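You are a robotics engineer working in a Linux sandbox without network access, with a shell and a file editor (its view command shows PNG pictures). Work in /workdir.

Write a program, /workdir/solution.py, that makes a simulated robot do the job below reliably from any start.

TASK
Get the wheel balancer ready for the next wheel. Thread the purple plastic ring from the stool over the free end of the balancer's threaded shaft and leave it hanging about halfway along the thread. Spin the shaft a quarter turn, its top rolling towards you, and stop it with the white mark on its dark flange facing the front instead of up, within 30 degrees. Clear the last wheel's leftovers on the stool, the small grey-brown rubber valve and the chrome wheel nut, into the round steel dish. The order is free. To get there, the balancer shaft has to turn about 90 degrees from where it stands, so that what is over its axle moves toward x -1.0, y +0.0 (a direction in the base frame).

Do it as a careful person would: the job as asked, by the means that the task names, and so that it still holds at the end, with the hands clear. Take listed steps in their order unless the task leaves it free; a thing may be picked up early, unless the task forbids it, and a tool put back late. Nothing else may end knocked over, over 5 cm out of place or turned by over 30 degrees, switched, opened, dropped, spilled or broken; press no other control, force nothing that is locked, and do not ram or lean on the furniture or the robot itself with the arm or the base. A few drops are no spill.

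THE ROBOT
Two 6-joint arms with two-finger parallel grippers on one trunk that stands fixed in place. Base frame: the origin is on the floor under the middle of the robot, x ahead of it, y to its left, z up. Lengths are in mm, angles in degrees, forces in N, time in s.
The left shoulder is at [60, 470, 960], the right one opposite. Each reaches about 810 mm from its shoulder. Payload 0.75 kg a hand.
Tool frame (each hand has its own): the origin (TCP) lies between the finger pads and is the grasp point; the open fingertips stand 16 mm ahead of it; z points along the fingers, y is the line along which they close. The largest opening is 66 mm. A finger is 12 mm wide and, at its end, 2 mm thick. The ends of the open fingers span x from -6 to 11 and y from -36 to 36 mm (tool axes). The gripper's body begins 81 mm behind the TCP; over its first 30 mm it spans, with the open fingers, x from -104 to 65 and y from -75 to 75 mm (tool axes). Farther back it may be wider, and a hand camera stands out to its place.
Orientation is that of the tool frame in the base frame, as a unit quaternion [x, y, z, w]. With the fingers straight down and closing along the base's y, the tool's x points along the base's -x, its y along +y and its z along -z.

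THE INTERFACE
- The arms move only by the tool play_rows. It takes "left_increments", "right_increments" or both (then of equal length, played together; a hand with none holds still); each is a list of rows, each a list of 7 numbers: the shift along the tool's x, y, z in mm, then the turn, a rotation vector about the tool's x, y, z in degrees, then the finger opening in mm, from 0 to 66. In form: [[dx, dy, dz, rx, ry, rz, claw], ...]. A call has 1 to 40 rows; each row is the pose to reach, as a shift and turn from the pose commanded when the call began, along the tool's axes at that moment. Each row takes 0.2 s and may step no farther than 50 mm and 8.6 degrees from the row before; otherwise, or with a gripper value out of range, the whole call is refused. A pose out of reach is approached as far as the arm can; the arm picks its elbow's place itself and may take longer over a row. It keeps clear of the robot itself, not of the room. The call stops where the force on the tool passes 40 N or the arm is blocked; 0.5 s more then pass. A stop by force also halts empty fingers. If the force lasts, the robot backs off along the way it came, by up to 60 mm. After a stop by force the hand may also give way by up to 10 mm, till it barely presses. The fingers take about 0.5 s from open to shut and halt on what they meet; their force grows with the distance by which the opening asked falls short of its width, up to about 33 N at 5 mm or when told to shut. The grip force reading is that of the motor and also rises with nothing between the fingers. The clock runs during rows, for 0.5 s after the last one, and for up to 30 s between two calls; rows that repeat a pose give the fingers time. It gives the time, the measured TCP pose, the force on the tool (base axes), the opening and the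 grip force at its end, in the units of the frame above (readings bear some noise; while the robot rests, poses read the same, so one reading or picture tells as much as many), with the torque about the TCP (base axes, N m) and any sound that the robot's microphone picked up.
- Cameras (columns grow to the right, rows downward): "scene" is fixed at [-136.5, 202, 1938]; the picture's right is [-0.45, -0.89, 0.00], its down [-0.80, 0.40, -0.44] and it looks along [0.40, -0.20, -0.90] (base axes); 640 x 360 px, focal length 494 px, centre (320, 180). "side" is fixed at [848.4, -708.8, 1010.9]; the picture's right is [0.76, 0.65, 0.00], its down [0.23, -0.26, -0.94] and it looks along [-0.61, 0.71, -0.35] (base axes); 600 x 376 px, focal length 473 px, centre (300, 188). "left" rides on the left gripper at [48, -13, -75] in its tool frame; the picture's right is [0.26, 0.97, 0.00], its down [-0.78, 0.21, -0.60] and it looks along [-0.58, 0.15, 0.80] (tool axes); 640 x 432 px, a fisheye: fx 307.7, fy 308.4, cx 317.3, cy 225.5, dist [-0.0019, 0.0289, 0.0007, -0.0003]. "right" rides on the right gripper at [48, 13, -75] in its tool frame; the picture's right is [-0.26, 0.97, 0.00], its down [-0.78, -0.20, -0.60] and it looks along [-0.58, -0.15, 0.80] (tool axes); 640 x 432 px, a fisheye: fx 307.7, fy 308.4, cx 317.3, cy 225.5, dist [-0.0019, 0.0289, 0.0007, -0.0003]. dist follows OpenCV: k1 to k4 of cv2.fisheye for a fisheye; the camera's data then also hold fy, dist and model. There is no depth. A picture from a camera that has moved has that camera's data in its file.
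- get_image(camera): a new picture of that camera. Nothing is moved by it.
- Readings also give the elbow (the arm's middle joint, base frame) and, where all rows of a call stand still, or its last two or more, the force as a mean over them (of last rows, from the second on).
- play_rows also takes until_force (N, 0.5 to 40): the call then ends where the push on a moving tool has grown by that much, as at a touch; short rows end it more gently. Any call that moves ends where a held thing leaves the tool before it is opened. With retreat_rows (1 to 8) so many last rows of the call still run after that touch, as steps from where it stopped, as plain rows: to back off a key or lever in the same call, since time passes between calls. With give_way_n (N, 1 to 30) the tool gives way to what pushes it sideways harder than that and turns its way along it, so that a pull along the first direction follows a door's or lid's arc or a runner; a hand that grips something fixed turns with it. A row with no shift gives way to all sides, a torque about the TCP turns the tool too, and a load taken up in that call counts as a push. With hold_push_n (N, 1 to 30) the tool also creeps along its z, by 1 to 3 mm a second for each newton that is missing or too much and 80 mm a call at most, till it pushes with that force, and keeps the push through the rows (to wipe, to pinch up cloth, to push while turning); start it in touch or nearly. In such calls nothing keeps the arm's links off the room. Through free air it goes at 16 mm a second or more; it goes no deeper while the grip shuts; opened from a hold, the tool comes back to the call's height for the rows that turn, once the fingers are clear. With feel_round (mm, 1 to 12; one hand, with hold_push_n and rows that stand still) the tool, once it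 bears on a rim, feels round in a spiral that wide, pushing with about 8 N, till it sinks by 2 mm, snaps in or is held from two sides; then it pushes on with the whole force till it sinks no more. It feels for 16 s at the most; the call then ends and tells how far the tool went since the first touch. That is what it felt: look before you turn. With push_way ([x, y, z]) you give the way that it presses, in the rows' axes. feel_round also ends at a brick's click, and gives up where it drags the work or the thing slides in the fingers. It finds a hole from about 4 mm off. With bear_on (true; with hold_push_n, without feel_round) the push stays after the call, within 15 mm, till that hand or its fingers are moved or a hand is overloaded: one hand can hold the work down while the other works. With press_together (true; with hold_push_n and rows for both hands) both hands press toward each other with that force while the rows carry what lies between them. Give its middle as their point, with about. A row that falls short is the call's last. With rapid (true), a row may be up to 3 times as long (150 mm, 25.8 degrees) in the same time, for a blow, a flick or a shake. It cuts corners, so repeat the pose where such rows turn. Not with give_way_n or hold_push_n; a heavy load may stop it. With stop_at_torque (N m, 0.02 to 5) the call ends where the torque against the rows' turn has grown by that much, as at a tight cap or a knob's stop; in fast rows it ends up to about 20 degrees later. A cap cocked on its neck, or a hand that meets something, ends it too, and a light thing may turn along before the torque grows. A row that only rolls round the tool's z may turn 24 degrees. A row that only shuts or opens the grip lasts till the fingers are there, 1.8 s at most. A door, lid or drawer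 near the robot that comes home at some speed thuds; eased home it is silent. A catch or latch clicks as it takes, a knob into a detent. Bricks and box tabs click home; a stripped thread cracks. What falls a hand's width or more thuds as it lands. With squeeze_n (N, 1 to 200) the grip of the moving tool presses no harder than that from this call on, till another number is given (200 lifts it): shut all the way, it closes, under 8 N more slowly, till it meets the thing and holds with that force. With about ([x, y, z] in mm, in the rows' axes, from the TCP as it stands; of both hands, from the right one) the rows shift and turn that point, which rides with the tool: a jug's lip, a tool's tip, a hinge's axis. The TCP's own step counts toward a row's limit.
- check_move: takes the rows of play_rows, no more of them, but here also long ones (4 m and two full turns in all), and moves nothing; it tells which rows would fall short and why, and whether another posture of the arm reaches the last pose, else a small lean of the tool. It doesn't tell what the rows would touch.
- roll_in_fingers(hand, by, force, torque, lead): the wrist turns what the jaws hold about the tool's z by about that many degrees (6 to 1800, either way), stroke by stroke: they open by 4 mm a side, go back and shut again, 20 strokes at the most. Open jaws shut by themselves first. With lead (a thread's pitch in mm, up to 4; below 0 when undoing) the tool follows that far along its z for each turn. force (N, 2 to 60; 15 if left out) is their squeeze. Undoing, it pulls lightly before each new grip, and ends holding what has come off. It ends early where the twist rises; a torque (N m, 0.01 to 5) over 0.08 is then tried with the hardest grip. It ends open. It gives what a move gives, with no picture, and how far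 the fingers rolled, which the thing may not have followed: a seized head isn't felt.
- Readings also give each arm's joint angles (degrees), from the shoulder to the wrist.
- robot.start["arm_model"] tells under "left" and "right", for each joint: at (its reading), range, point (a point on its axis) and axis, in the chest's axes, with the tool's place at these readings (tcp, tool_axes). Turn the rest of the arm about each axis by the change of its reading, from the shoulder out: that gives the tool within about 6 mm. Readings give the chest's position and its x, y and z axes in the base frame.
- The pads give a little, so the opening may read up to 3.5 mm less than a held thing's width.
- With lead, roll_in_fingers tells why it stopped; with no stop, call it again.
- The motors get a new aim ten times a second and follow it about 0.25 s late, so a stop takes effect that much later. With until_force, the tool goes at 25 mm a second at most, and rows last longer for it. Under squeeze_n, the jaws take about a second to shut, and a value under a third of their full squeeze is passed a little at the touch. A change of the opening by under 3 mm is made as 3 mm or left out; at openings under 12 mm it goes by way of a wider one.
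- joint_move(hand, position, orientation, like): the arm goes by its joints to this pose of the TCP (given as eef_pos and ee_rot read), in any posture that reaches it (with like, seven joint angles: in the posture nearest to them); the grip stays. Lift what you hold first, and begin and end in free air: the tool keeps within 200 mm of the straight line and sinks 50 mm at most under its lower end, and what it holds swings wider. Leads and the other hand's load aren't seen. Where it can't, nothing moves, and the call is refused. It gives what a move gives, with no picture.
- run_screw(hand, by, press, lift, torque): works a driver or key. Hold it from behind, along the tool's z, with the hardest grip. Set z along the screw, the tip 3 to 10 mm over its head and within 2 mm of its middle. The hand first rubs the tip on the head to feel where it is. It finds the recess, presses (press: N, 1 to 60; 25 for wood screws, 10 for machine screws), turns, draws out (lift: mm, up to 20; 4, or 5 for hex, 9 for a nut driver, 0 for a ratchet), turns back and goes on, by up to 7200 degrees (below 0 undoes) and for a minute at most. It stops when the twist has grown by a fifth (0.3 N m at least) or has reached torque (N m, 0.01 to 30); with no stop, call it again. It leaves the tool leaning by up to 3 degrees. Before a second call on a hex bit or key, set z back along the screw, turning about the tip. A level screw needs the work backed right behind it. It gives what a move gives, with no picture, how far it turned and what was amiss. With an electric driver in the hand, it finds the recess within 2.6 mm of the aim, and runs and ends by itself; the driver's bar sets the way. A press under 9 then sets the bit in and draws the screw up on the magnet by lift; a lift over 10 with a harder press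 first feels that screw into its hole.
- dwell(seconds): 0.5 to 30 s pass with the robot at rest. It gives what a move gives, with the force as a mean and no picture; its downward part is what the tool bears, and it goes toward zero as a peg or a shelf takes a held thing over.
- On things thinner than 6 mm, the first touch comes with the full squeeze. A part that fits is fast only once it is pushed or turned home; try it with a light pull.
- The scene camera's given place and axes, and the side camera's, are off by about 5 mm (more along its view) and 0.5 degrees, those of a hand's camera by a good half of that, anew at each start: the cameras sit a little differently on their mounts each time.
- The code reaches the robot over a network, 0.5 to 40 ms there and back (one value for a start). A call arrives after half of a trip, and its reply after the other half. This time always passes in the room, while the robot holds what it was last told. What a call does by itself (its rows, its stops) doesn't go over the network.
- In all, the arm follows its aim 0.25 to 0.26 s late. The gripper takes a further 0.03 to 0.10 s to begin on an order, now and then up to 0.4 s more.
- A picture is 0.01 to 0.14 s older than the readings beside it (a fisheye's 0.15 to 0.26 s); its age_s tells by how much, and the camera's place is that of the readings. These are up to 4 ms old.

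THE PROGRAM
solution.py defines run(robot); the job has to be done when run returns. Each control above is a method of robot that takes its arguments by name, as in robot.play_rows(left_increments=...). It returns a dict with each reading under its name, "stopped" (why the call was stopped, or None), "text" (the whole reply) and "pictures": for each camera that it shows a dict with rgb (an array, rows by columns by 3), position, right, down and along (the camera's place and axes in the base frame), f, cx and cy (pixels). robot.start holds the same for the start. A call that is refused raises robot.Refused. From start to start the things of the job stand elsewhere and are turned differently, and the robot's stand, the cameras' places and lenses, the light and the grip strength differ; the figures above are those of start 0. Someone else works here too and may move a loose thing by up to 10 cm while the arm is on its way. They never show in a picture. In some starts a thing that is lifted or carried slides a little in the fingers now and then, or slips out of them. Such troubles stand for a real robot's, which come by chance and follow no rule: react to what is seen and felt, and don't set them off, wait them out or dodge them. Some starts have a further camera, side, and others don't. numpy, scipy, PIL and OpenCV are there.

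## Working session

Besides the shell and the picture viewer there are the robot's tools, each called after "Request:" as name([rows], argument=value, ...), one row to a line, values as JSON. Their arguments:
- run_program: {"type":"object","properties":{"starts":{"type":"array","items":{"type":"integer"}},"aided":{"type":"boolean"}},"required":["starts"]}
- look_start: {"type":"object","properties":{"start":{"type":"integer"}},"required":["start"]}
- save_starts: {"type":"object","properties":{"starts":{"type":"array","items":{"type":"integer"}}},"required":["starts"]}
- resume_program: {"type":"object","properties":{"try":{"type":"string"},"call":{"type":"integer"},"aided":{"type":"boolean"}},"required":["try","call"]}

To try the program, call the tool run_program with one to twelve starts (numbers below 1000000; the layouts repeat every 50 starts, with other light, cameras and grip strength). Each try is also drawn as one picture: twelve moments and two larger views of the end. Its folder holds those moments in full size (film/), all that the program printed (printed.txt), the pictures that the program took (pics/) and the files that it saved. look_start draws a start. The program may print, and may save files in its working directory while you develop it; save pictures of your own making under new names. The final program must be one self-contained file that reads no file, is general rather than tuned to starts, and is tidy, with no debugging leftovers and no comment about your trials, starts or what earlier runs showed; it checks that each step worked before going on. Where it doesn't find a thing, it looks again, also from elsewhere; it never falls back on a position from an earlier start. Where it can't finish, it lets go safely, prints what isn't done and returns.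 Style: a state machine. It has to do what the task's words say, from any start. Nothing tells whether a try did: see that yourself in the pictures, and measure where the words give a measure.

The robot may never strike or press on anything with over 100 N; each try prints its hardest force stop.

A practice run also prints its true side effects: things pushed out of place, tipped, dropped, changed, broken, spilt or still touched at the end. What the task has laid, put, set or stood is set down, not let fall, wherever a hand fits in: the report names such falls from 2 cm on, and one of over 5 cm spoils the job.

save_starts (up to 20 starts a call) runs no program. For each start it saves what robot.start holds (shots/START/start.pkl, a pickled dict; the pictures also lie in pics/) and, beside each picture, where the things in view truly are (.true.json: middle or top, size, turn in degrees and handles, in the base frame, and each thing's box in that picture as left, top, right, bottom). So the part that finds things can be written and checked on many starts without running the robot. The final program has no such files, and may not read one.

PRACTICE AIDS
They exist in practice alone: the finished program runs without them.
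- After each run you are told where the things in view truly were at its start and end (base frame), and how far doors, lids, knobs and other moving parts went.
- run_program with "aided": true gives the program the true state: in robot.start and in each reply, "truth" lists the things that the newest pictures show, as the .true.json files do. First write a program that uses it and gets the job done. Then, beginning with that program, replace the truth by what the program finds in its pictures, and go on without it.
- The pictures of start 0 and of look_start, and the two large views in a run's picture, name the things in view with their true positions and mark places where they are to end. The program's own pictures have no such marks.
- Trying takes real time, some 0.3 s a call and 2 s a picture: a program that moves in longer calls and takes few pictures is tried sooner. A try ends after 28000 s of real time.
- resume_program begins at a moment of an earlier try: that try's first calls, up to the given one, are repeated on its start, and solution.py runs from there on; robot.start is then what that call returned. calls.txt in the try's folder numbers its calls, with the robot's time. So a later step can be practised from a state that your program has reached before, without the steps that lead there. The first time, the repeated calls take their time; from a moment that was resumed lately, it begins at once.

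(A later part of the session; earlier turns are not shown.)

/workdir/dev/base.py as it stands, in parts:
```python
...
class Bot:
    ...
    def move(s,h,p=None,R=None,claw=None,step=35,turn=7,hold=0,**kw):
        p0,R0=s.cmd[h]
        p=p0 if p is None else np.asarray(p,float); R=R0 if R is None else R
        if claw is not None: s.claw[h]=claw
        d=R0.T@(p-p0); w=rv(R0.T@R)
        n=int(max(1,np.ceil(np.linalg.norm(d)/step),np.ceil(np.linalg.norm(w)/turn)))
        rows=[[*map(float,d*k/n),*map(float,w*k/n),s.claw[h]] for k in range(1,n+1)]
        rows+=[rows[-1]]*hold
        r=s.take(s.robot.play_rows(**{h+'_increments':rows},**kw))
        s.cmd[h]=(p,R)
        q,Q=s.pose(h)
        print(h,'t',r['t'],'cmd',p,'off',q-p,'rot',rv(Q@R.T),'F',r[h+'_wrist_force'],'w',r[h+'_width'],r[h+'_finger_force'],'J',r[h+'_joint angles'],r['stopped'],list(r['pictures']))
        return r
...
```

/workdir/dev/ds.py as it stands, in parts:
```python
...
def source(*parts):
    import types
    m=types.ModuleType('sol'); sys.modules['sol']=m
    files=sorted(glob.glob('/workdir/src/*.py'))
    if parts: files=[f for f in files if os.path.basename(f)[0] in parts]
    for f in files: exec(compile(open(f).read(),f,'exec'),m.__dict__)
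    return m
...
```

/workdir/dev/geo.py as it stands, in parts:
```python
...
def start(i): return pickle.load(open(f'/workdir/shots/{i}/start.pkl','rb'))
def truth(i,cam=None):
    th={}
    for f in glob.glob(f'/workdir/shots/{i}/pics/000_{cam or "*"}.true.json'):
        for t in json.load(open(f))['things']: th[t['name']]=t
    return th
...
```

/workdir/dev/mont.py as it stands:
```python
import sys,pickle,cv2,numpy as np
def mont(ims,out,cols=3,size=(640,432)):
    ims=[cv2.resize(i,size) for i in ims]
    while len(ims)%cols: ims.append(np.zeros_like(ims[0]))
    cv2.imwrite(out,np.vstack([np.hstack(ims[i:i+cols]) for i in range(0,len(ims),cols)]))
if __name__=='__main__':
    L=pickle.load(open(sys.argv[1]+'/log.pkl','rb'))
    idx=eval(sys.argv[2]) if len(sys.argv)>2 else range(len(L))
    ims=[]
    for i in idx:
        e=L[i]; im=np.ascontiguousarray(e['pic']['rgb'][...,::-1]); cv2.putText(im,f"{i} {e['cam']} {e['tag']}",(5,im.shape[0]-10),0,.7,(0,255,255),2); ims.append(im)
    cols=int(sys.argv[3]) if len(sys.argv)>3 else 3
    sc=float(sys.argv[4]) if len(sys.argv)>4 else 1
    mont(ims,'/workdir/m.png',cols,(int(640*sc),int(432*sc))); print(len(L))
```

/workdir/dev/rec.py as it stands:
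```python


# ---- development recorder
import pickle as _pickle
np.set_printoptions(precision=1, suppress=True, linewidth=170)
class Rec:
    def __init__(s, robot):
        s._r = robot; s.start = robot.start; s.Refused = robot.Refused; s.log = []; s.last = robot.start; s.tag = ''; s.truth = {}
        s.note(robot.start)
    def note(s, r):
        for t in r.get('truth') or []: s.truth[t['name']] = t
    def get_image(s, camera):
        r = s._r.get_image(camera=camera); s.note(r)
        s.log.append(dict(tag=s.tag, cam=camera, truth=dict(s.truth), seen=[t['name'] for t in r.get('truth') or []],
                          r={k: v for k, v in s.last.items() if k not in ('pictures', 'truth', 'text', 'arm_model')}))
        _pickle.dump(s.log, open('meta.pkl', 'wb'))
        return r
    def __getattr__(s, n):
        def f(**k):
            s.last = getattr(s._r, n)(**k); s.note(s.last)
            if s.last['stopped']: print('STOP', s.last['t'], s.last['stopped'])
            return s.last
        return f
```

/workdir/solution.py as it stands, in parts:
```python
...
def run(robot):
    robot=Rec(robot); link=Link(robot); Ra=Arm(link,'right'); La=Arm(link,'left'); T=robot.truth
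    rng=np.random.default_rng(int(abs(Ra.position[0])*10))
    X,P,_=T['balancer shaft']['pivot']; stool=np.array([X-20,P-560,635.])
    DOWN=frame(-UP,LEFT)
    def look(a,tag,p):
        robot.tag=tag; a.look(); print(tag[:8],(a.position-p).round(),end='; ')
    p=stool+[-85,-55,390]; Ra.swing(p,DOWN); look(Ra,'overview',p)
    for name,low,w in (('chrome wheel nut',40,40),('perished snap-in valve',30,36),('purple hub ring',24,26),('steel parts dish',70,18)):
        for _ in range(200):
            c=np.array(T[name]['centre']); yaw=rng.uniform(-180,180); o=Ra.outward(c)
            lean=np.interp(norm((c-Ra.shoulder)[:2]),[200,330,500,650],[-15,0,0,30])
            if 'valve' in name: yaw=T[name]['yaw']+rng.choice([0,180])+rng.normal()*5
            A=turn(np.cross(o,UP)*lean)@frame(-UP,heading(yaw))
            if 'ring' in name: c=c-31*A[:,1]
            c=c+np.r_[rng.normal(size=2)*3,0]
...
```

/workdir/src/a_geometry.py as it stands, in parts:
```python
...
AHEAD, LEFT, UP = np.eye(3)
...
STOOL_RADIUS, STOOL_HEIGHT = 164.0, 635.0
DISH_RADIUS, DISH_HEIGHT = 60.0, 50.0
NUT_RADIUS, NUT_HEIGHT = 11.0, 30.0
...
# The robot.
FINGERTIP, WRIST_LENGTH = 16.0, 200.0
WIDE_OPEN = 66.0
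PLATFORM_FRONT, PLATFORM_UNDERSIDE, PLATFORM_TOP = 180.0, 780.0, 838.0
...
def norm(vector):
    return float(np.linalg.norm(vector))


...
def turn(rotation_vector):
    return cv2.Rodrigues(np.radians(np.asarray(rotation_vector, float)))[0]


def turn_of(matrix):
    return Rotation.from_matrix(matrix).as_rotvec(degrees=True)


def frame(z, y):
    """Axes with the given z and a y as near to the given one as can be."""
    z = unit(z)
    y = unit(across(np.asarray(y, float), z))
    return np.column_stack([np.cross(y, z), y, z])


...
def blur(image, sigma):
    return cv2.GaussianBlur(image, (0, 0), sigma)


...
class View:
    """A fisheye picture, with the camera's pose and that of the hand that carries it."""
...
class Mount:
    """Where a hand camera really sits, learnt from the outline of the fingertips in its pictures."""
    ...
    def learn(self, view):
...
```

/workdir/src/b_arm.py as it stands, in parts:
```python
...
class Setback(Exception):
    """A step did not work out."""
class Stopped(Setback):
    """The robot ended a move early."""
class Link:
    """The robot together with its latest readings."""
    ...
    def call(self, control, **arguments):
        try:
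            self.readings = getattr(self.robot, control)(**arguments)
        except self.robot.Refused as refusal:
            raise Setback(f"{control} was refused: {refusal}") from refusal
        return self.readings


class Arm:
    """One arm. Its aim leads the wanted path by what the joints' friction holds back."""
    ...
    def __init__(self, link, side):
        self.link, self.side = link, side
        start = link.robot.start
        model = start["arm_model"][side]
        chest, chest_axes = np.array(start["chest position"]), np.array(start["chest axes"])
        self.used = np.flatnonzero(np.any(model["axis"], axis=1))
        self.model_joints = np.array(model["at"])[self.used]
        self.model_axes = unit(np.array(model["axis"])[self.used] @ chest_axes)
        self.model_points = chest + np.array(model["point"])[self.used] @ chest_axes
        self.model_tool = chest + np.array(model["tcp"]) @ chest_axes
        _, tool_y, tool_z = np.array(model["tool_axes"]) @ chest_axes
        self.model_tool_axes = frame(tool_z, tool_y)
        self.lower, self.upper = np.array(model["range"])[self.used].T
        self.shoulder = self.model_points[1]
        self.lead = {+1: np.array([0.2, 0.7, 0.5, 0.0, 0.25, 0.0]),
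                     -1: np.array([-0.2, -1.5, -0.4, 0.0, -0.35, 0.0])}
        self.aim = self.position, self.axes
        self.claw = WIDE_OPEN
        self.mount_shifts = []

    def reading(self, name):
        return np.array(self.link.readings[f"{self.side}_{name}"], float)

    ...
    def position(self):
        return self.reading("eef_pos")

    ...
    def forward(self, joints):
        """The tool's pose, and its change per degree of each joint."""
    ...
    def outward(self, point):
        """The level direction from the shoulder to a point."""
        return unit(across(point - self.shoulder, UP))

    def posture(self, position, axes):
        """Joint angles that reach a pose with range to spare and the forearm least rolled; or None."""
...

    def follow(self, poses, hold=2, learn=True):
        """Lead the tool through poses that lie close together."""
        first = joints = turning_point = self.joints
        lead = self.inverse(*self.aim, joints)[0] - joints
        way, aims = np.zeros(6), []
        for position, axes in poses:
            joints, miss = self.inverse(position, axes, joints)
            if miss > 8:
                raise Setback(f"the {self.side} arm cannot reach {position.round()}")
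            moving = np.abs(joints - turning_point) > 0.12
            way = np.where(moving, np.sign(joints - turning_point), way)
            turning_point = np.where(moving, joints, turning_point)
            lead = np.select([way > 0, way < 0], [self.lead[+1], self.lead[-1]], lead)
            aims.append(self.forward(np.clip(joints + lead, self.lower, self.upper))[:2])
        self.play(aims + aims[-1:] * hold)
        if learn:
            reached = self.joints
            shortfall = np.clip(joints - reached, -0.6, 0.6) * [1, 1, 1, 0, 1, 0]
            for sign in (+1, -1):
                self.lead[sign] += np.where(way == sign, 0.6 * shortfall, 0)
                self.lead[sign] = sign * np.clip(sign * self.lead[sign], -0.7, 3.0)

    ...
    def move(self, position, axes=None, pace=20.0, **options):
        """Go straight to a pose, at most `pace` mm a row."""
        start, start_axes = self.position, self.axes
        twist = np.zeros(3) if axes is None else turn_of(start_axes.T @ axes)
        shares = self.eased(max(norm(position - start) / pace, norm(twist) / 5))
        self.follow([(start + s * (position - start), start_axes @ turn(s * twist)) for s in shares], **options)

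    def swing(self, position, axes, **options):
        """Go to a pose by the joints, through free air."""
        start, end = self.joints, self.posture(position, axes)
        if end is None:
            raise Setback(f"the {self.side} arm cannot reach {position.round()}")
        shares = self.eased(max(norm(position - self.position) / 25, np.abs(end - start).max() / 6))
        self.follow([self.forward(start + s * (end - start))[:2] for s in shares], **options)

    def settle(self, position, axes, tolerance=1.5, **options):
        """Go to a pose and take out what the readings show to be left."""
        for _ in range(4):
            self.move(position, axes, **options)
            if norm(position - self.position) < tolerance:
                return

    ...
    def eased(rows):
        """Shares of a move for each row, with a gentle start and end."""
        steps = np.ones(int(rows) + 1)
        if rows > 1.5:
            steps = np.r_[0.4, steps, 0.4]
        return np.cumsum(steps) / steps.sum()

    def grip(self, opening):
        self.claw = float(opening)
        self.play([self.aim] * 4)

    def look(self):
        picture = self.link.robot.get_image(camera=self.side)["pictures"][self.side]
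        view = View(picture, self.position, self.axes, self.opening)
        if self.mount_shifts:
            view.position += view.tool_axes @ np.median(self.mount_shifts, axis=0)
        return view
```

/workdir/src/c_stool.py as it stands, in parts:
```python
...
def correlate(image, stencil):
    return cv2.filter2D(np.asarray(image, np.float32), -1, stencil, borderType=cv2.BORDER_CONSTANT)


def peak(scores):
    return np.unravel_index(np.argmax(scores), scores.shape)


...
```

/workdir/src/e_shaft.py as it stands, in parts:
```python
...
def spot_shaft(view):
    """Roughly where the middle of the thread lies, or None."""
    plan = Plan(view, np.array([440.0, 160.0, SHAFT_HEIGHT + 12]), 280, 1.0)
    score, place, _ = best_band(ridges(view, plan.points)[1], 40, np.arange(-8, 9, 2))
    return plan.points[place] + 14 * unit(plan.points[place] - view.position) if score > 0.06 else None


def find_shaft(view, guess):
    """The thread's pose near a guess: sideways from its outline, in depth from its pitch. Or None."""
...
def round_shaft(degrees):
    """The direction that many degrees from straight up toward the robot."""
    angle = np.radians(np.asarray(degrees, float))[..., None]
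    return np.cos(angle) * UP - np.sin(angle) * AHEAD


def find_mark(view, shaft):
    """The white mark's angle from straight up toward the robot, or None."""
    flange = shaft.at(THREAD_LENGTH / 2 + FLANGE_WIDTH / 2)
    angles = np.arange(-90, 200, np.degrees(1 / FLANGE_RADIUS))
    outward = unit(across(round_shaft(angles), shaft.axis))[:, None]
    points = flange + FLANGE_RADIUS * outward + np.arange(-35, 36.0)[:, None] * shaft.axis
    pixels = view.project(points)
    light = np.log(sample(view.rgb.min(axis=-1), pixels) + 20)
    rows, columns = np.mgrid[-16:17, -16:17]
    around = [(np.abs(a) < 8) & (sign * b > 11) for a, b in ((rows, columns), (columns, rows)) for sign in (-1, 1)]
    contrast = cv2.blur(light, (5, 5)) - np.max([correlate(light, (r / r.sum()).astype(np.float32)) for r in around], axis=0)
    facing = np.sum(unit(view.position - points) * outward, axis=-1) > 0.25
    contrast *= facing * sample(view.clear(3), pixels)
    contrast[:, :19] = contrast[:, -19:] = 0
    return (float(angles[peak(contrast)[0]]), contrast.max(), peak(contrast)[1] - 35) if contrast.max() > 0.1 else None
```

View /workdir/m.png

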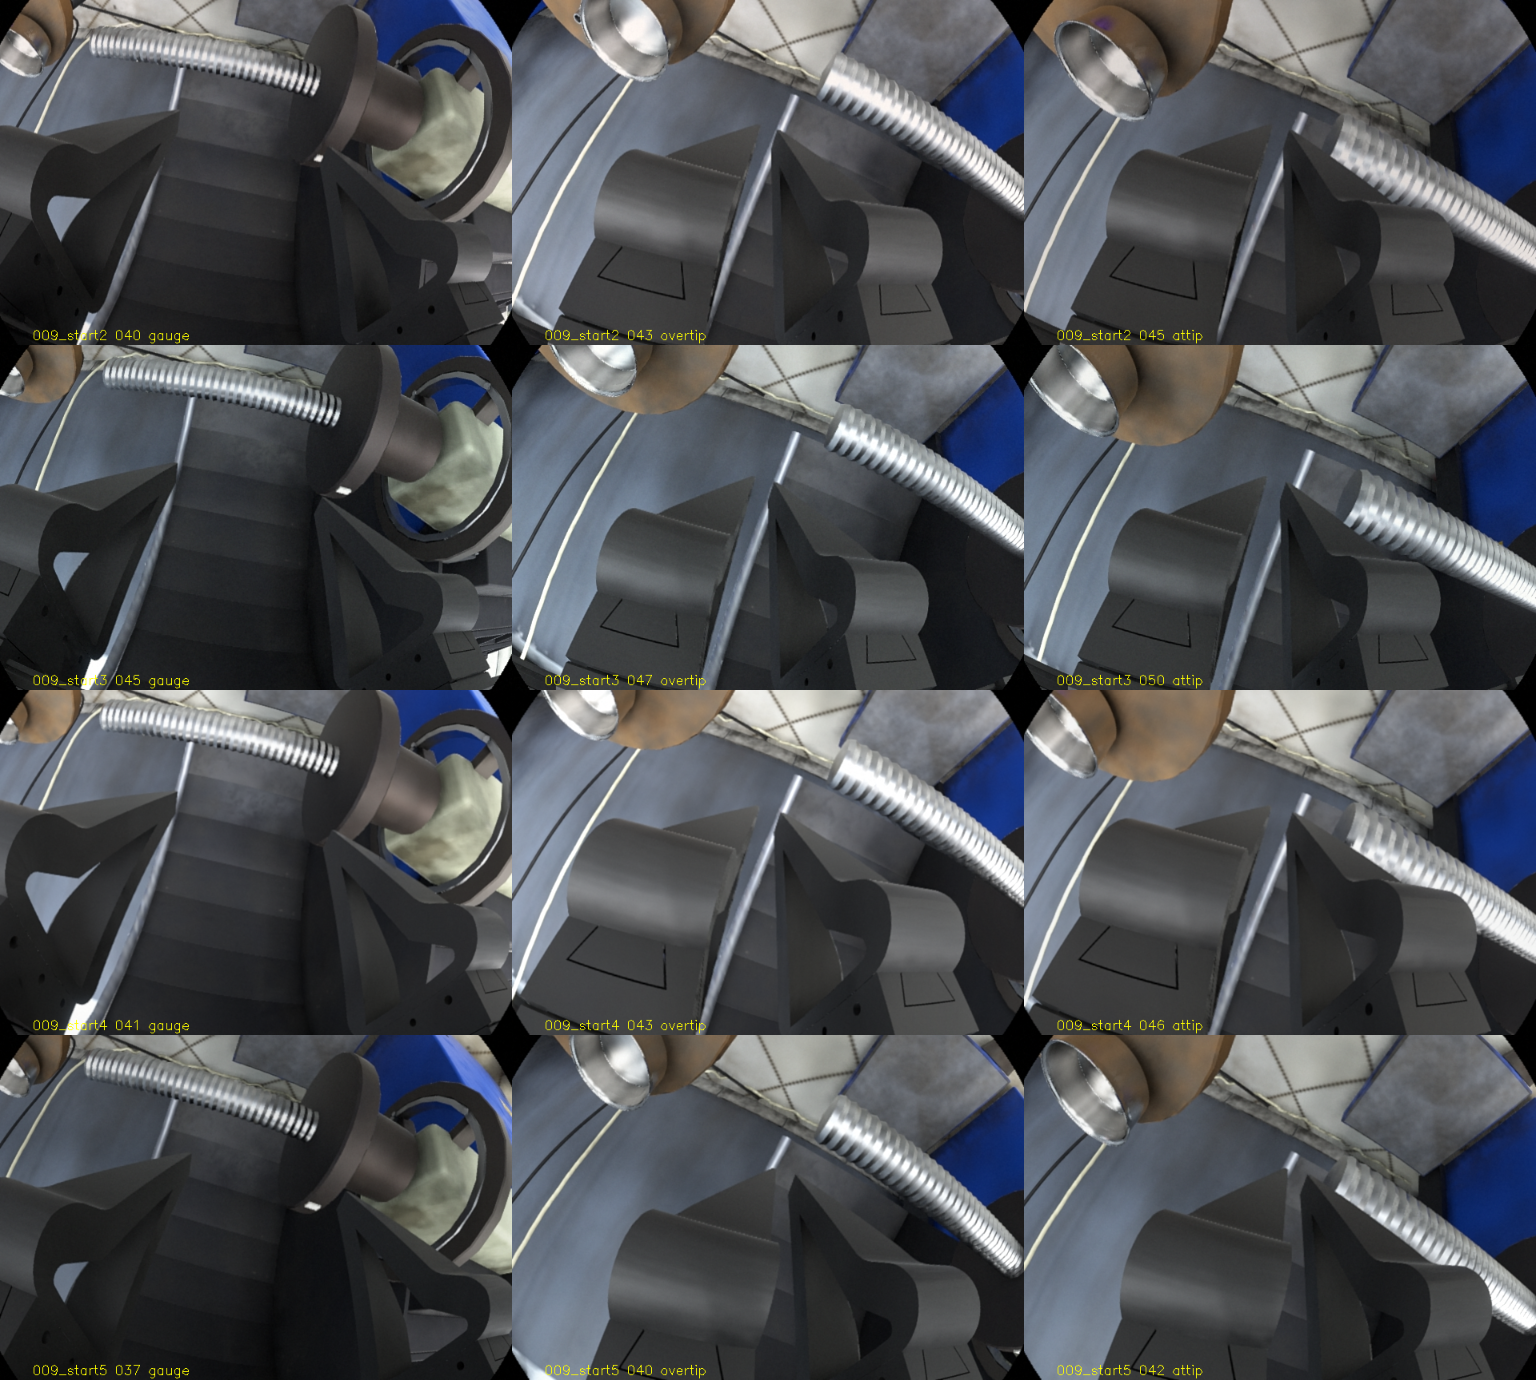

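```bash
cd /workdir && cat > dev/t_poses2.py <<'E'
from ds import *
import geo,itertools,time
S=source('a','b'); globals().update({k:getattr(S,k) for k in 'UP LEFT AHEAD frame turn unit norm heading across'.split()})
class R: pass
r=R(); r.start=geo.start(0); L=S.Link(r); La=S.Arm(L,'left'); Ra=S.Arm(L,'right')
lay=sorted({tuple(geo.truth(i)['balancer shaft']['pivot'][:2]) for i in range(50)})
def J(a,p,A):
    j=a.posture(p,A); return None if j is None else j.round().astype(int).tolist()
t=time.time(); J(La,np.array([420,90,700.]),frame(-UP,LEFT)); print(time.time()-t)
for X,P in lay:
    m=np.array([X,P-170,700.]); print(X,P)
    for along,lean in((0,0),(-20,0),(-50,10),(-70,15),(50,-10),(-70,45)):
        o=f'  along{along} lean{lean}:'
        for th in(-10,0,15,30,40,50):
            A=turn(-th*LEFT)@turn([-lean,0,0])@frame(-UP,-AHEAD); j=J(La,m+along*LEFT,A); o+=' -' if j is None or J(La,m+along*LEFT-75*A[:,2],A) is None else f' {j[1]}/{j[2]}/{j[3]}/{j[4]}/{j[5]}'
        print(o)
E
python3 dev/t_poses2.py
```

```text
0.007173299789428711
370.0 260.0
  along0 lean0: 55/74/9/58/133 51/82/0/47/141 - - - 52/100/93/-45/54
  along-20 lean0: 57/69/9/61/135 53/77/0/50/142 - - - 54/96/97/-46/49
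  along-50 lean10: 57/70/18/53/129 53/78/9/42/135 50/87/-15/27/158 - 51/96/97/-30/46 54/96/83/-40/59
  along-70 lean15: 58/69/23/50/126 54/77/15/38/131 51/86/-10/23/153 - 52/94/89/-27/52 55/95/77/-37/64
  along50 lean-10: 53/78/0/63/136 49/86/-8/53/145 - - - -
  along-70 lean45: 55/89/82/38/67 53/94/94/30/50 - 52/105/-18/-30/150 54/107/-4/-37/132 56/107/5/-46/119
370.0 310.0
  along0 lean0: 49/86/9/52/128 46/93/0/41/137 - - 46/111/92/-34/51 49/112/82/-44/65
  along-20 lean0: 51/82/9/54/130 48/89/0/43/138 - - - 50/107/86/-44/60
  along-50 lean10: 51/83/19/48/123 48/90/12/35/129 45/99/-17/20/157 - 47/107/81/-29/61 50/108/71/-40/71
  along-70 lean15: 52/82/25/45/119 48/89/19/32/123 46/98/-9/16/150 46/104/93/-16/47 48/106/71/-27/69 51/107/64/-39/77
  along50 lean-10: 48/89/-1/57/132 45/96/-10/46/143 - - - 49/114/91/-49/60
  along-70 lean45: 52/98/85/40/58 50/103/99/33/39 - 49/114/-22/-37/148 51/116/-9/-44/133 54/116/-1/-54/121
420.0 260.0
  along0 lean0: 61/60/8/66/130 56/70/0/53/136 52/82/-19/38/155 - - 54/95/91/-42/48
  along-20 lean0: 64/53/8/69/132 59/65/0/57/138 54/77/-18/41/155 - - 56/90/96/-43/43
  along-50 lean10: 64/55/16/62/128 58/66/9/48/132 54/78/-10/32/149 - 54/89/100/-28/36 56/91/83/-36/54
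  along-70 lean15: 65/54/21/59/126 59/65/14/45/129 55/77/-5/28/144 - 55/88/94/-24/42 57/89/76/-33/59
  along50 lean-10: 59/65/-1/70/132 55/74/-8/58/140 50/86/-26/45/159 - - -
  along-70 lean45: 60/77/71/42/77 57/84/80/33/62 - 55/97/-31/-26/159 56/99/-13/-32/137 58/100/-2/-41/122
420.0 310.0
  along0 lean0: 55/74/7/59/126 50/83/0/47/132 47/94/-21/31/154 - 48/104/94/-32/43 51/106/80/-41/59
  along-20 lean0: 57/69/8/62/127 53/78/0/49/134 48/89/-20/34/155 - - 52/102/84/-41/55
  along-50 lean10: 57/70/17/55/122 52/79/11/42/126 48/90/-10/24/145 - 49/101/83/-25/53 52/102/69/-36/67
  along-70 lean15: 58/69/23/53/119 53/78/17/39/122 49/89/-2/21/138 - 50/99/73/-23/61 53/101/61/-34/73
  along50 lean-10: 54/77/-2/63/129 49/86/-10/52/137 46/96/-29/38/160 - - 50/108/88/-46/54
  along-70 lean45: 56/87/74/43/68 53/93/85/35/51 - 52/106/-33/-32/156 53/108/-18/-39/137 56/109/-8/-48/123
420.0 360.0
  along0 lean0: 50/84/7/54/121 46/93/0/41/128 43/103/-24/25/153 - 45/114/79/-30/56 48/115/67/-42/70
  along-20 lean0: 52/80/7/56/123 48/89/0/43/130 44/99/-23/27/154 - 46/110/85/-31/51 49/112/72/-41/66
  along-50 lean10: 52/81/18/50/116 48/90/13/37/119 44/100/-9/18/141 44/108/91/-15/41 46/111/64/-26/69 49/112/56/-38/78
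  along-70 lean15: 53/81/24/48/112 49/89/21/35/113 45/99/3/15/129 45/106/75/-11/57 47/110/54/-24/78 50/111/48/-37/84
  along50 lean-10: 49/87/-3/58/125 45/95/-11/46/134 - - 44/116/88/-36/48 48/118/77/-46/64
  along-70 lean45: 53/94/75/45/60 51/100/87/38/43 - 50/113/-37/-38/154 51/115/-23/-45/136 54/116/-14/-54/123
470.0 310.0
  along0 lean0: 62/58/6/68/124 57/69/0/54/129 51/83/-17/36/146 - 51/96/98/-30/33 53/99/80/-38/52
  along-20 lean0: 65/51/7/71/126 59/64/0/57/130 53/78/-17/39/146 - - 55/94/85/-38/48
  along-50 lean10: 65/53/16/65/122 59/65/10/50/124 53/79/-6/30/137 - 52/93/89/-22/41 55/95/69/-32/60
  along-70 lean15: 66/52/20/62/120 60/64/16/47/121 54/78/2/27/131 - 53/91/80/-19/49 55/93/61/-30/67
  along50 lean-10: 61/62/-3/71/126 55/73/-9/58/133 50/86/-26/42/152 - - 53/101/88/-44/47
  along-70 lean45: 62/73/65/48/78 58/80/73/39/63 55/89/97/29/31 - 56/99/-28/-34/144 58/100/-16/-42/127
470.0 360.0
  along0 lean0: 57/70/6/62/119 52/80/0/48/124 47/93/-19/30/143 - 47/106/83/-27/46 50/108/67/-38/64
  along-20 lean0: 59/65/6/64/121 53/76/0/50/126 49/89/-18/32/144 - 48/102/89/-28/40 51/104/72/-38/59
  along-50 lean10: 59/66/16/59/116 53/77/12/44/118 49/90/-4/24/131 - 49/103/69/-21/59 51/105/55/-34/73
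  along-70 lean15: 59/66/22/57/113 54/76/18/42/113 50/89/6/21/122 - 49/101/56/-19/70 52/104/46/-32/80
  along50 lean-10: 56/73/-4/65/122 51/83/-11/52/130 46/95/-29/36/151 - 47/108/91/-34/38 50/110/76/-43/56
  along-70 lean45: 58/81/66/49/70 55/88/75/41/55 53/97/99/32/23 - 54/106/-33/-39/143 56/108/-22/-48/127
520.0 410.0
  along0 lean0: 61/61/5/67/113 54/74/0/52/116 49/89/-14/30/131 - 48/104/74/-22/45 50/107/55/-34/66
  along-20 lean0: 62/57/5/69/115 56/70/0/53/118 50/85/-15/32/133 - 49/101/81/-23/40 51/104/60/-34/62
  along-50 lean10: 62/58/15/65/110 56/71/12/49/111 50/86/2/26/118 - 49/101/55/-17/63 51/104/41/-30/78
  along-70 lean15: 63/58/20/63/108 57/70/18/47/106 51/85/13/24/108 - 50/100/39/-15/79 52/103/32/-29/86
  along50 lean-10: 60/64/-6/69/115 54/76/-11/55/122 48/90/-28/36/141 - 48/106/84/-29/35 50/109/66/-39/57
  along-70 lean45: 62/72/59/56/73 59/80/66/47/59 55/90/86/37/31 - 55/101/-48/-39/151 57/103/-36/-46/134
```

```bash
cd /workdir && cat > dev/t_poses3.py <<'E'
exec(open('dev/t_poses2.py').read().split('t=time')[0])
def hp():
    body=np.array(list(itertools.product(np.linspace(-104,65,4),np.linspace(-75,75,4),(-81,-111))))
    wrist=np.array([[45*np.cos(a),45*np.sin(a),z] for a in np.arange(8)*np.pi/4 for z in(-160,-200,-240)])
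    return np.vstack([body,wrist])
HP=hp()
def gap(p,A):
    q=p+HP@A.T
    plat=np.hypot(np.maximum(q[:,0]-180,0),np.maximum(np.maximum(780-q[:,2],q[:,2]-838),0)).min()
    return min(plat,q[:,2].min()-685)
for X,P in lay:
    m=np.array([X,P-170,700.]); o=f'{X} {P} spin'
    for al in (0,45):
      for th in(-10,0,15,30,40,50):
        A=turn(-th*LEFT)@frame(-UP,AHEAD); j=J(La,m+al*LEFT,A); o+=' -' if j is None or J(La,m+al*LEFT-75*A[:,2],A) is None else f' {j[3]}/{j[4]}/{j[5]}'
      o+=' |'
    print(o)
res={}
for dx,dy,z,pitch,az,roll,flip in itertools.product((0,40),(90,),(770,),(10,25,40,55),(-20,0,20),(-90,-70,-50,-30,0),(0,)):
    rows=[]
    for X,P in lay:
        st=np.array([X-20,P-560,635.]); H=np.array([st[0]+dx,st[1]+dy,z])
        zl=turn([0,0,az])@La.outward(H)*np.cos(np.radians(pitch))-UP*np.sin(np.radians(pitch)); AL=frame(zl,np.cross(UP,zl))@turn([0,0,roll]); AR=frame(AL[:,1],-zl); pr=H-AR@[0,28,13]; pl=H-38*zl
        a,b,c=J(La,pl,AL),J(Ra,pr,AR),J(La,pl-70*zl,AL)
        if a is None or b is None or c is None: rows.append(None); continue
        rows.append((min(gap(pl,AL),gap(pl-70*zl,AL)),min(gap(pr,AR),gap(pr-50*AR[:,2],AR)),a[3],a[4],c[4],b[3],b[4],b[5]))
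    ok=[r for r in rows if r]
    if len(ok)>=7:
        a=np.array(ok); print(dx,dy,z,'pitch',pitch,'az',az,'roll',roll,len(ok),'gaps',a[:,:2].min(0).round(),'L j4',a[:,2].min(),a[:,2].max(),'j5',a[:,3:5].min(),a[:,3:5].max(),' R j4',a[:,5].min(),a[:,5].max(),'j5',a[:,6].min(),a[:,6].max(),'j6',a[:,7].min(),a[:,7].max())
E
python3 dev/t_poses3.py
```

```text
370.0 260.0 spin 9/58/-47 0/47/-39 -22/35/-17 -56/32/18 -75/37/39 -87/45/53 | 9/53/-52 0/41/-43 -25/29/-16 -66/28/28 -86/35/50 83/-44/-117 |
370.0 310.0 spin 9/52/-52 0/41/-43 -26/28/-16 -68/27/29 -87/34/51 82/-44/-115 | 9/48/-57 0/36/-47 -31/22/-15 -82/24/41 80/-33/-117 72/-45/-106 |
420.0 260.0 spin 8/66/-50 0/54/-43 -19/38/-25 -51/32/8 -73/35/31 -89/42/48 | 7/60/-54 0/47/-47 -21/32/-26 -61/27/16 -85/32/42 81/-41/-122 |
420.0 310.0 spin 7/59/-54 0/47/-48 -21/31/-26 -62/26/17 -86/32/43 80/-41/-121 | 7/55/-59 0/42/-52 -24/26/-27 -75/23/27 80/-30/-125 69/-42/-111 |
420.0 360.0 spin 7/54/-59 0/41/-52 -24/25/-27 -76/22/28 79/-30/-124 68/-42/-110 | 7/50/-64 0/37/-57 -27/20/-28 86/-20/-138 64/-31/-113 57/-44/-101 |
470.0 310.0 spin 6/68/-56 0/54/-51 -17/36/-34 -54/27/3 -82/30/33 80/-38/-128 | 6/63/-61 0/49/-55 -19/30/-36 -64/22/11 84/-27/-136 68/-38/-118 |
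470.0 360.0 spin 6/62/-61 0/48/-56 -19/30/-37 -66/22/12 83/-27/-135 67/-38/-117 | 5/58/-65 0/44/-60 -20/25/-40 -80/18/23 68/-26/-123 55/-39/-108 |
520.0 410.0 spin 5/67/-67 0/52/-63 -15/30/-49 -63/18/1 74/-22/-135 55/-34/-114 | 4/64/-72 0/48/-68 -14/26/-54 -77/14/10 58/-22/-123 43/-35/-106 |
0 90 770 pitch 25 az -20 roll -90 7 gaps [ 67. 109.] L j4 -76.0 -55.0 j5 -38.0 -26.0  R j4 27.0 51.0 j5 30.0 65.0 j6 -21.0 1.0
0 90 770 pitch 25 az -20 roll -70 7 gaps [51. 60.] L j4 -76.0 -55.0 j5 -38.0 -26.0  R j4 -48.0 86.0 j5 -14.0 30.0 j6 -53.0 90.0
0 90 770 pitch 25 az -20 roll -50 7 gaps [45. 13.] L j4 -76.0 -55.0 j5 -38.0 -26.0  R j4 -41.0 27.0 j5 -39.0 -8.0 j6 26.0 72.0
0 90 770 pitch 25 az -20 roll -30 7 gaps [50.  0.] L j4 -76.0 -55.0 j5 -38.0 -26.0  R j4 17.0 46.0 j5 -67.0 -35.0 j6 19.0 32.0
0 90 770 pitch 25 az -20 roll 0 7 gaps [ 76. -17.] L j4 -76.0 -55.0 j5 -38.0 -26.0  R j4 34.0 69.0 j5 -94.0 -73.0 j6 14.0 35.0
0 90 770 pitch 25 az 0 roll -90 7 gaps [ 15. 115.] L j4 0.0 0.0 j5 -33.0 -9.0  R j4 28.0 39.0 j5 42.0 64.0 j6 -30.0 -17.0
0 90 770 pitch 25 az 0 roll -70 8 gaps [31. 79.] L j4 0.0 0.0 j5 -33.0 -9.0  R j4 37.0 87.0 j5 20.0 47.0 j6 -74.0 -26.0
0 90 770 pitch 25 az 0 roll -50 8 gaps [24. 36.] L j4 0.0 0.0 j5 -33.0 -9.0  R j4 -63.0 82.0 j5 -38.0 24.0 j6 -71.0 77.0
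0 90 770 pitch 25 az 0 roll -30 8 gaps [7. 0.] L j4 0.0 0.0 j5 -33.0 -9.0  R j4 -30.0 9.0 j5 -72.0 -35.0 j6 28.0 45.0
0 90 770 pitch 25 az 20 roll -70 7 gaps [ 0. 93.] L j4 55.0 76.0 j5 -38.0 -26.0  R j4 34.0 62.0 j5 33.0 67.0 j6 -70.0 -37.0
0 90 770 pitch 25 az 20 roll -50 7 gaps [ 0. 58.] L j4 55.0 76.0 j5 -38.0 -26.0  R j4 -81.0 83.0 j5 -37.0 43.0 j6 -93.0 80.0
0 90 770 pitch 25 az 20 roll -30 7 gaps [ 0. 16.] L j4 55.0 76.0 j5 -38.0 -26.0  R j4 -72.0 -27.0 j5 -66.0 -42.0 j6 26.0 69.0
0 90 770 pitch 40 az -20 roll -90 7 gaps [89. 91.] L j4 46.0 76.0 j5 21.0 28.0  R j4 45.0 79.0 j5 37.0 64.0 j6 -54.0 -13.0
0 90 770 pitch 40 az -20 roll -70 7 gaps [90. 57.] L j4 46.0 76.0 j5 21.0 28.0  R j4 -87.0 90.0 j5 -36.0 35.0 j6 -58.0 115.0
0 90 770 pitch 40 az -20 roll -50 7 gaps [69. 12.] L j4 46.0 76.0 j5 21.0 28.0  R j4 -48.0 5.0 j5 -56.0 -25.0 j6 52.0 84.0
0 90 770 pitch 40 az -20 roll -30 7 gaps [64.  0.] L j4 46.0 76.0 j5 21.0 28.0  R j4 2.0 35.0 j5 -78.0 -42.0 j6 40.0 50.0
0 90 770 pitch 40 az -20 roll 0 7 gaps [ 80. -31.] L j4 46.0 76.0 j5 21.0 28.0  R j4 34.0 69.0 j5 -94.0 -73.0 j6 29.0 49.0
0 90 770 pitch 40 az 0 roll -90 7 gaps [26. 91.] L j4 0.0 0.0 j5 -3.0 19.0  R j4 43.0 57.0 j5 50.0 70.0 j6 -50.0 -29.0
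0 90 770 pitch 40 az 0 roll -70 8 gaps [43. 69.] L j4 0.0 2.0 j5 -3.0 19.0  R j4 -86.0 80.0 j5 -39.0 56.0 j6 -73.0 100.0
0 90 770 pitch 40 az 0 roll -50 8 gaps [51. 42.] L j4 0.0 3.0 j5 -3.0 19.0  R j4 -90.0 -33.0 j5 -52.0 -37.0 j6 55.0 108.0
0 90 770 pitch 40 az 0 roll -30 8 gaps [32.  0.] L j4 0.0 3.0 j5 -3.0 19.0  R j4 -39.0 -2.0 j5 -81.0 -43.0 j6 42.0 64.0
0 90 770 pitch 40 az 20 roll -50 7 gaps [ 6. 42.] L j4 -76.0 -46.0 j5 21.0 28.0  R j4 -86.0 81.0 j5 -50.0 56.0 j6 -85.0 89.0
0 90 770 pitch 40 az 20 roll -30 7 gaps [18. 12.] L j4 -76.0 -46.0 j5 21.0 28.0  R j4 -76.0 -37.0 j5 -71.0 -51.0 j6 40.0 85.0
40 90 770 pitch 25 az 0 roll -70 7 gaps [ 51. 101.] L j4 0.0 0.0 j5 -30.0 -8.0  R j4 33.0 71.0 j5 25.0 58.0 j6 -63.0 -24.0
40 90 770 pitch 25 az 0 roll -50 7 gaps [45. 69.] L j4 0.0 0.0 j5 -30.0 -8.0  R j4 -84.0 68.0 j5 -33.0 30.0 j6 -59.0 93.0
40 90 770 pitch 25 az 0 roll -30 7 gaps [29. 14.] L j4 0.0 0.0 j5 -30.0 -8.0  R j4 -45.0 -2.0 j5 -65.0 -32.0 j6 28.0 57.0
```

```bash
cd /workdir && python3 - <<'E'
import re
p='src/b_arm.py'; s=open(p).read()
s=s.replace("        self.mount_shifts = []\n","        self.mount = Mount()\n")
a=s.index("    def swing(self"); b=s.index("    def settle(")
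s=s[:a]+'''    def route(self, position, axes):
        """Poses along a straight line, the hand turning the way that its joints allow."""
        start, end = self.joints, self.required_posture(position, axes)
        shares = self.eased(max(norm(position - self.position) / 15, np.abs(end - start).max() / 6))
        return [(self.position + s * (position - self.position), self.forward(start + s * (end - start))[1])
                for s in shares]

    def swing(self, position, axes):
        """Go to a pose by the joints, through free air."""
        like = np.zeros(7)
        like[self.used] = self.required_posture(position, axes)
        reply = self.link.call("joint_move", hand=self.side, position=position.tolist(),
                               orientation=Rotation.from_matrix(axes).as_quat().tolist(), like=like.tolist())
        self.aim = (self.position, self.axes) if reply["stopped"] else (position, axes)
        if reply["stopped"]:
            raise Stopped(reply["stopped"])

'''+s[b:]
s=s.replace('''    def follow(self, poses''','''    def reaches(self, positions, axes):
        return all(norm(p - WRIST_LENGTH * axes[:, 2] - self.shoulder) < ARM_LENGTH
                   and self.posture(p, axes) is not None for p in positions)

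    def required_posture(self, position, axes):
        joints = self.posture(position, axes)
        if joints is None:
            raise Setback(f"the {self.side} arm cannot reach {position.round()}")
        return joints

    def follow(self, poses''')
a=s.index("    def look(self)")
s=s[:a]+'''    def look(self):
        picture = self.link.robot.get_image(camera=self.side)["pictures"][self.side]
        view = View(picture, self.position, self.axes, self.opening)
        if self.claw > 20 and not self.mount.known:
            self.mount.learn(view)
        view.position += view.tool_axes @ self.mount.shift
        return view

    def viewpoint(self, eye, target, y, slant):
        """The pose that has the camera at `eye` see `target` `slant` degrees off the fingers' line."""
        mirror = 1 if self.side == "right" else -1
        axes = frame(target - eye, y) @ frame([-np.tan(np.radians(slant)), -0.13 * mirror, 1], LEFT).T
        return eye - axes @ (CAMERA_PLACE * [1, mirror, 1]), axes
'''
open(p,'w').write(s)
p='src/a_geometry.py'; s=open(p).read()
s=s.replace("FINGERTIP, WRIST_LENGTH = 16.0, 200.0\n","FINGERTIP, WRIST_LENGTH, ARM_LENGTH = 16.0, 200.0, 600.0\nCAMERA_PLACE = np.array([48.0, 13.0, -75.0])\n")
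s=s.replace("DISH_RADIUS, DISH_HEIGHT = 60.0, 50.0","DISH_RADIUS, DISH_BORE, DISH_HEIGHT, DISH_FLOOR = 60.0, 47.0, 50.0, 14.0")
open(p,'w').write(s)
p='src/e_shaft.py'; s=open(p).read()
s=s.replace('''    contrast = cv2.blur(light, (5, 5)) - np.max([correlate(light, (r / r.sum()).astype(np.float32)) for r in around], axis=0)
''','''    surroundings = [correlate(light, (region / region.sum()).astype(np.float32)) for region in around]
    contrast = cv2.blur(light, (5, 5)) - np.max(surroundings, axis=0)
''')
s=s.replace("return (float(angles[peak(contrast)[0]]), contrast.max(), peak(contrast)[1] - 35) if contrast.max() > 0.1 else None","return float(angles[peak(contrast)[0]]) if contrast.max() > 0.7 else None")
open(p,'w').write(s)
E
cat > dev/x1.py <<'E'
def run(robot):
    robot=Rec(robot); link=Link(robot); Ra=Arm(link,'right'); La=Arm(link,'left'); T=robot.truth
    X,P,_=T['balancer shaft']['pivot']; stool=np.array([X-20,P-560,635.]); m=np.array([X,P-170,700.]); tip=m-125*LEFT
    DOWN=frame(-UP,LEFT)
    def rep(a,tag,p,A): print(tag,link.readings['t'],(a.position-p).round(1),turn_of(a.axes@A.T).round(1),a.joints.round(),a.reading('wrist_force'))
    def sw(a,tag,p,A):
        a.swing(p,A); rep(a,tag,p,A); robot.tag=tag; v=a.look(); return v
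    La.look(); Ra.look()
    print(link.readings['text'][:100])
    v=sw(La,'search',np.array([296,163,956.]),turn([0,-20,0])@DOWN); g=spot_shaft(v); print(link.readings['text'])
    print('spot',None if g is None else g-m); s=find_shaft(v,g); print('find',s and (s.middle-m,s.score))
    def gauge():
        v=sw(La,'gauge',*La.viewpoint(m+90*LEFT+260*round_shaft(45),m+110*LEFT,LEFT,15)); s=find_shaft(v,m); print('gauge',s and (s.middle-m,s.score,find_mark(v,s)),'true',T['balancer shaft']['now']); return s
    s=gauge()
    def G(th): return turn(-th*LEFT)@frame(-UP,AHEAD)
    A=G(-5); v=sw(La,'pre110',s.middle-110*A[:,2],A); c=s.middle
    for off in(60,30,0):
        s=find_shaft(v,c); c=s.middle+s.axis*(c[1]-s.middle[1])/s.axis[1]; print('pre',s.middle-m,c-m,s.axis*57,s.score,La.mount.shift,La.mount.evidence.max())
        La.move(c-off*A[:,2],A); rep(La,'pre',c-off*A[:,2],A); robot.tag=f'pre{off}'; v=La.look()
    for k in range(2):
        La.grip(30); print('grip',La.opening,La.reading('finger_force'),La.reading('wrist_force'),T['balancer shaft']['now']); c2=La.position
        La.follow([(c2,G(th)) for th in np.linspace(-5,40,16)]); rep(La,'rolled',c2,G(40)); La.look(); print('now',T['balancer shaft']['now'],La.opening)
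        La.grip(66); La.look(); print('open',T['balancer shaft']['now'],La.position-c)
        if k==0: La.follow([(c,G(th)) for th in np.linspace(40,-5,12)]); rep(La,'back',c,G(-5))
    La.move(c-100*G(40)[:,2]); gauge()
    sw(Ra,'overview',*Ra.viewpoint(stool+[-120,0,460],stool,LEFT,22))
    sw(Ra,'observer',*Ra.viewpoint(tip+[-50,-220,48],tip,-AHEAD,18))
    sw(Ra,'overview',*Ra.viewpoint(stool+[-120,0,460],stool,LEFT,22))
E
cat src/[a-e]*.py dev/rec.py dev/x1.py > solution.py; python3 -c "import solution"
```

```text
(no output)
```

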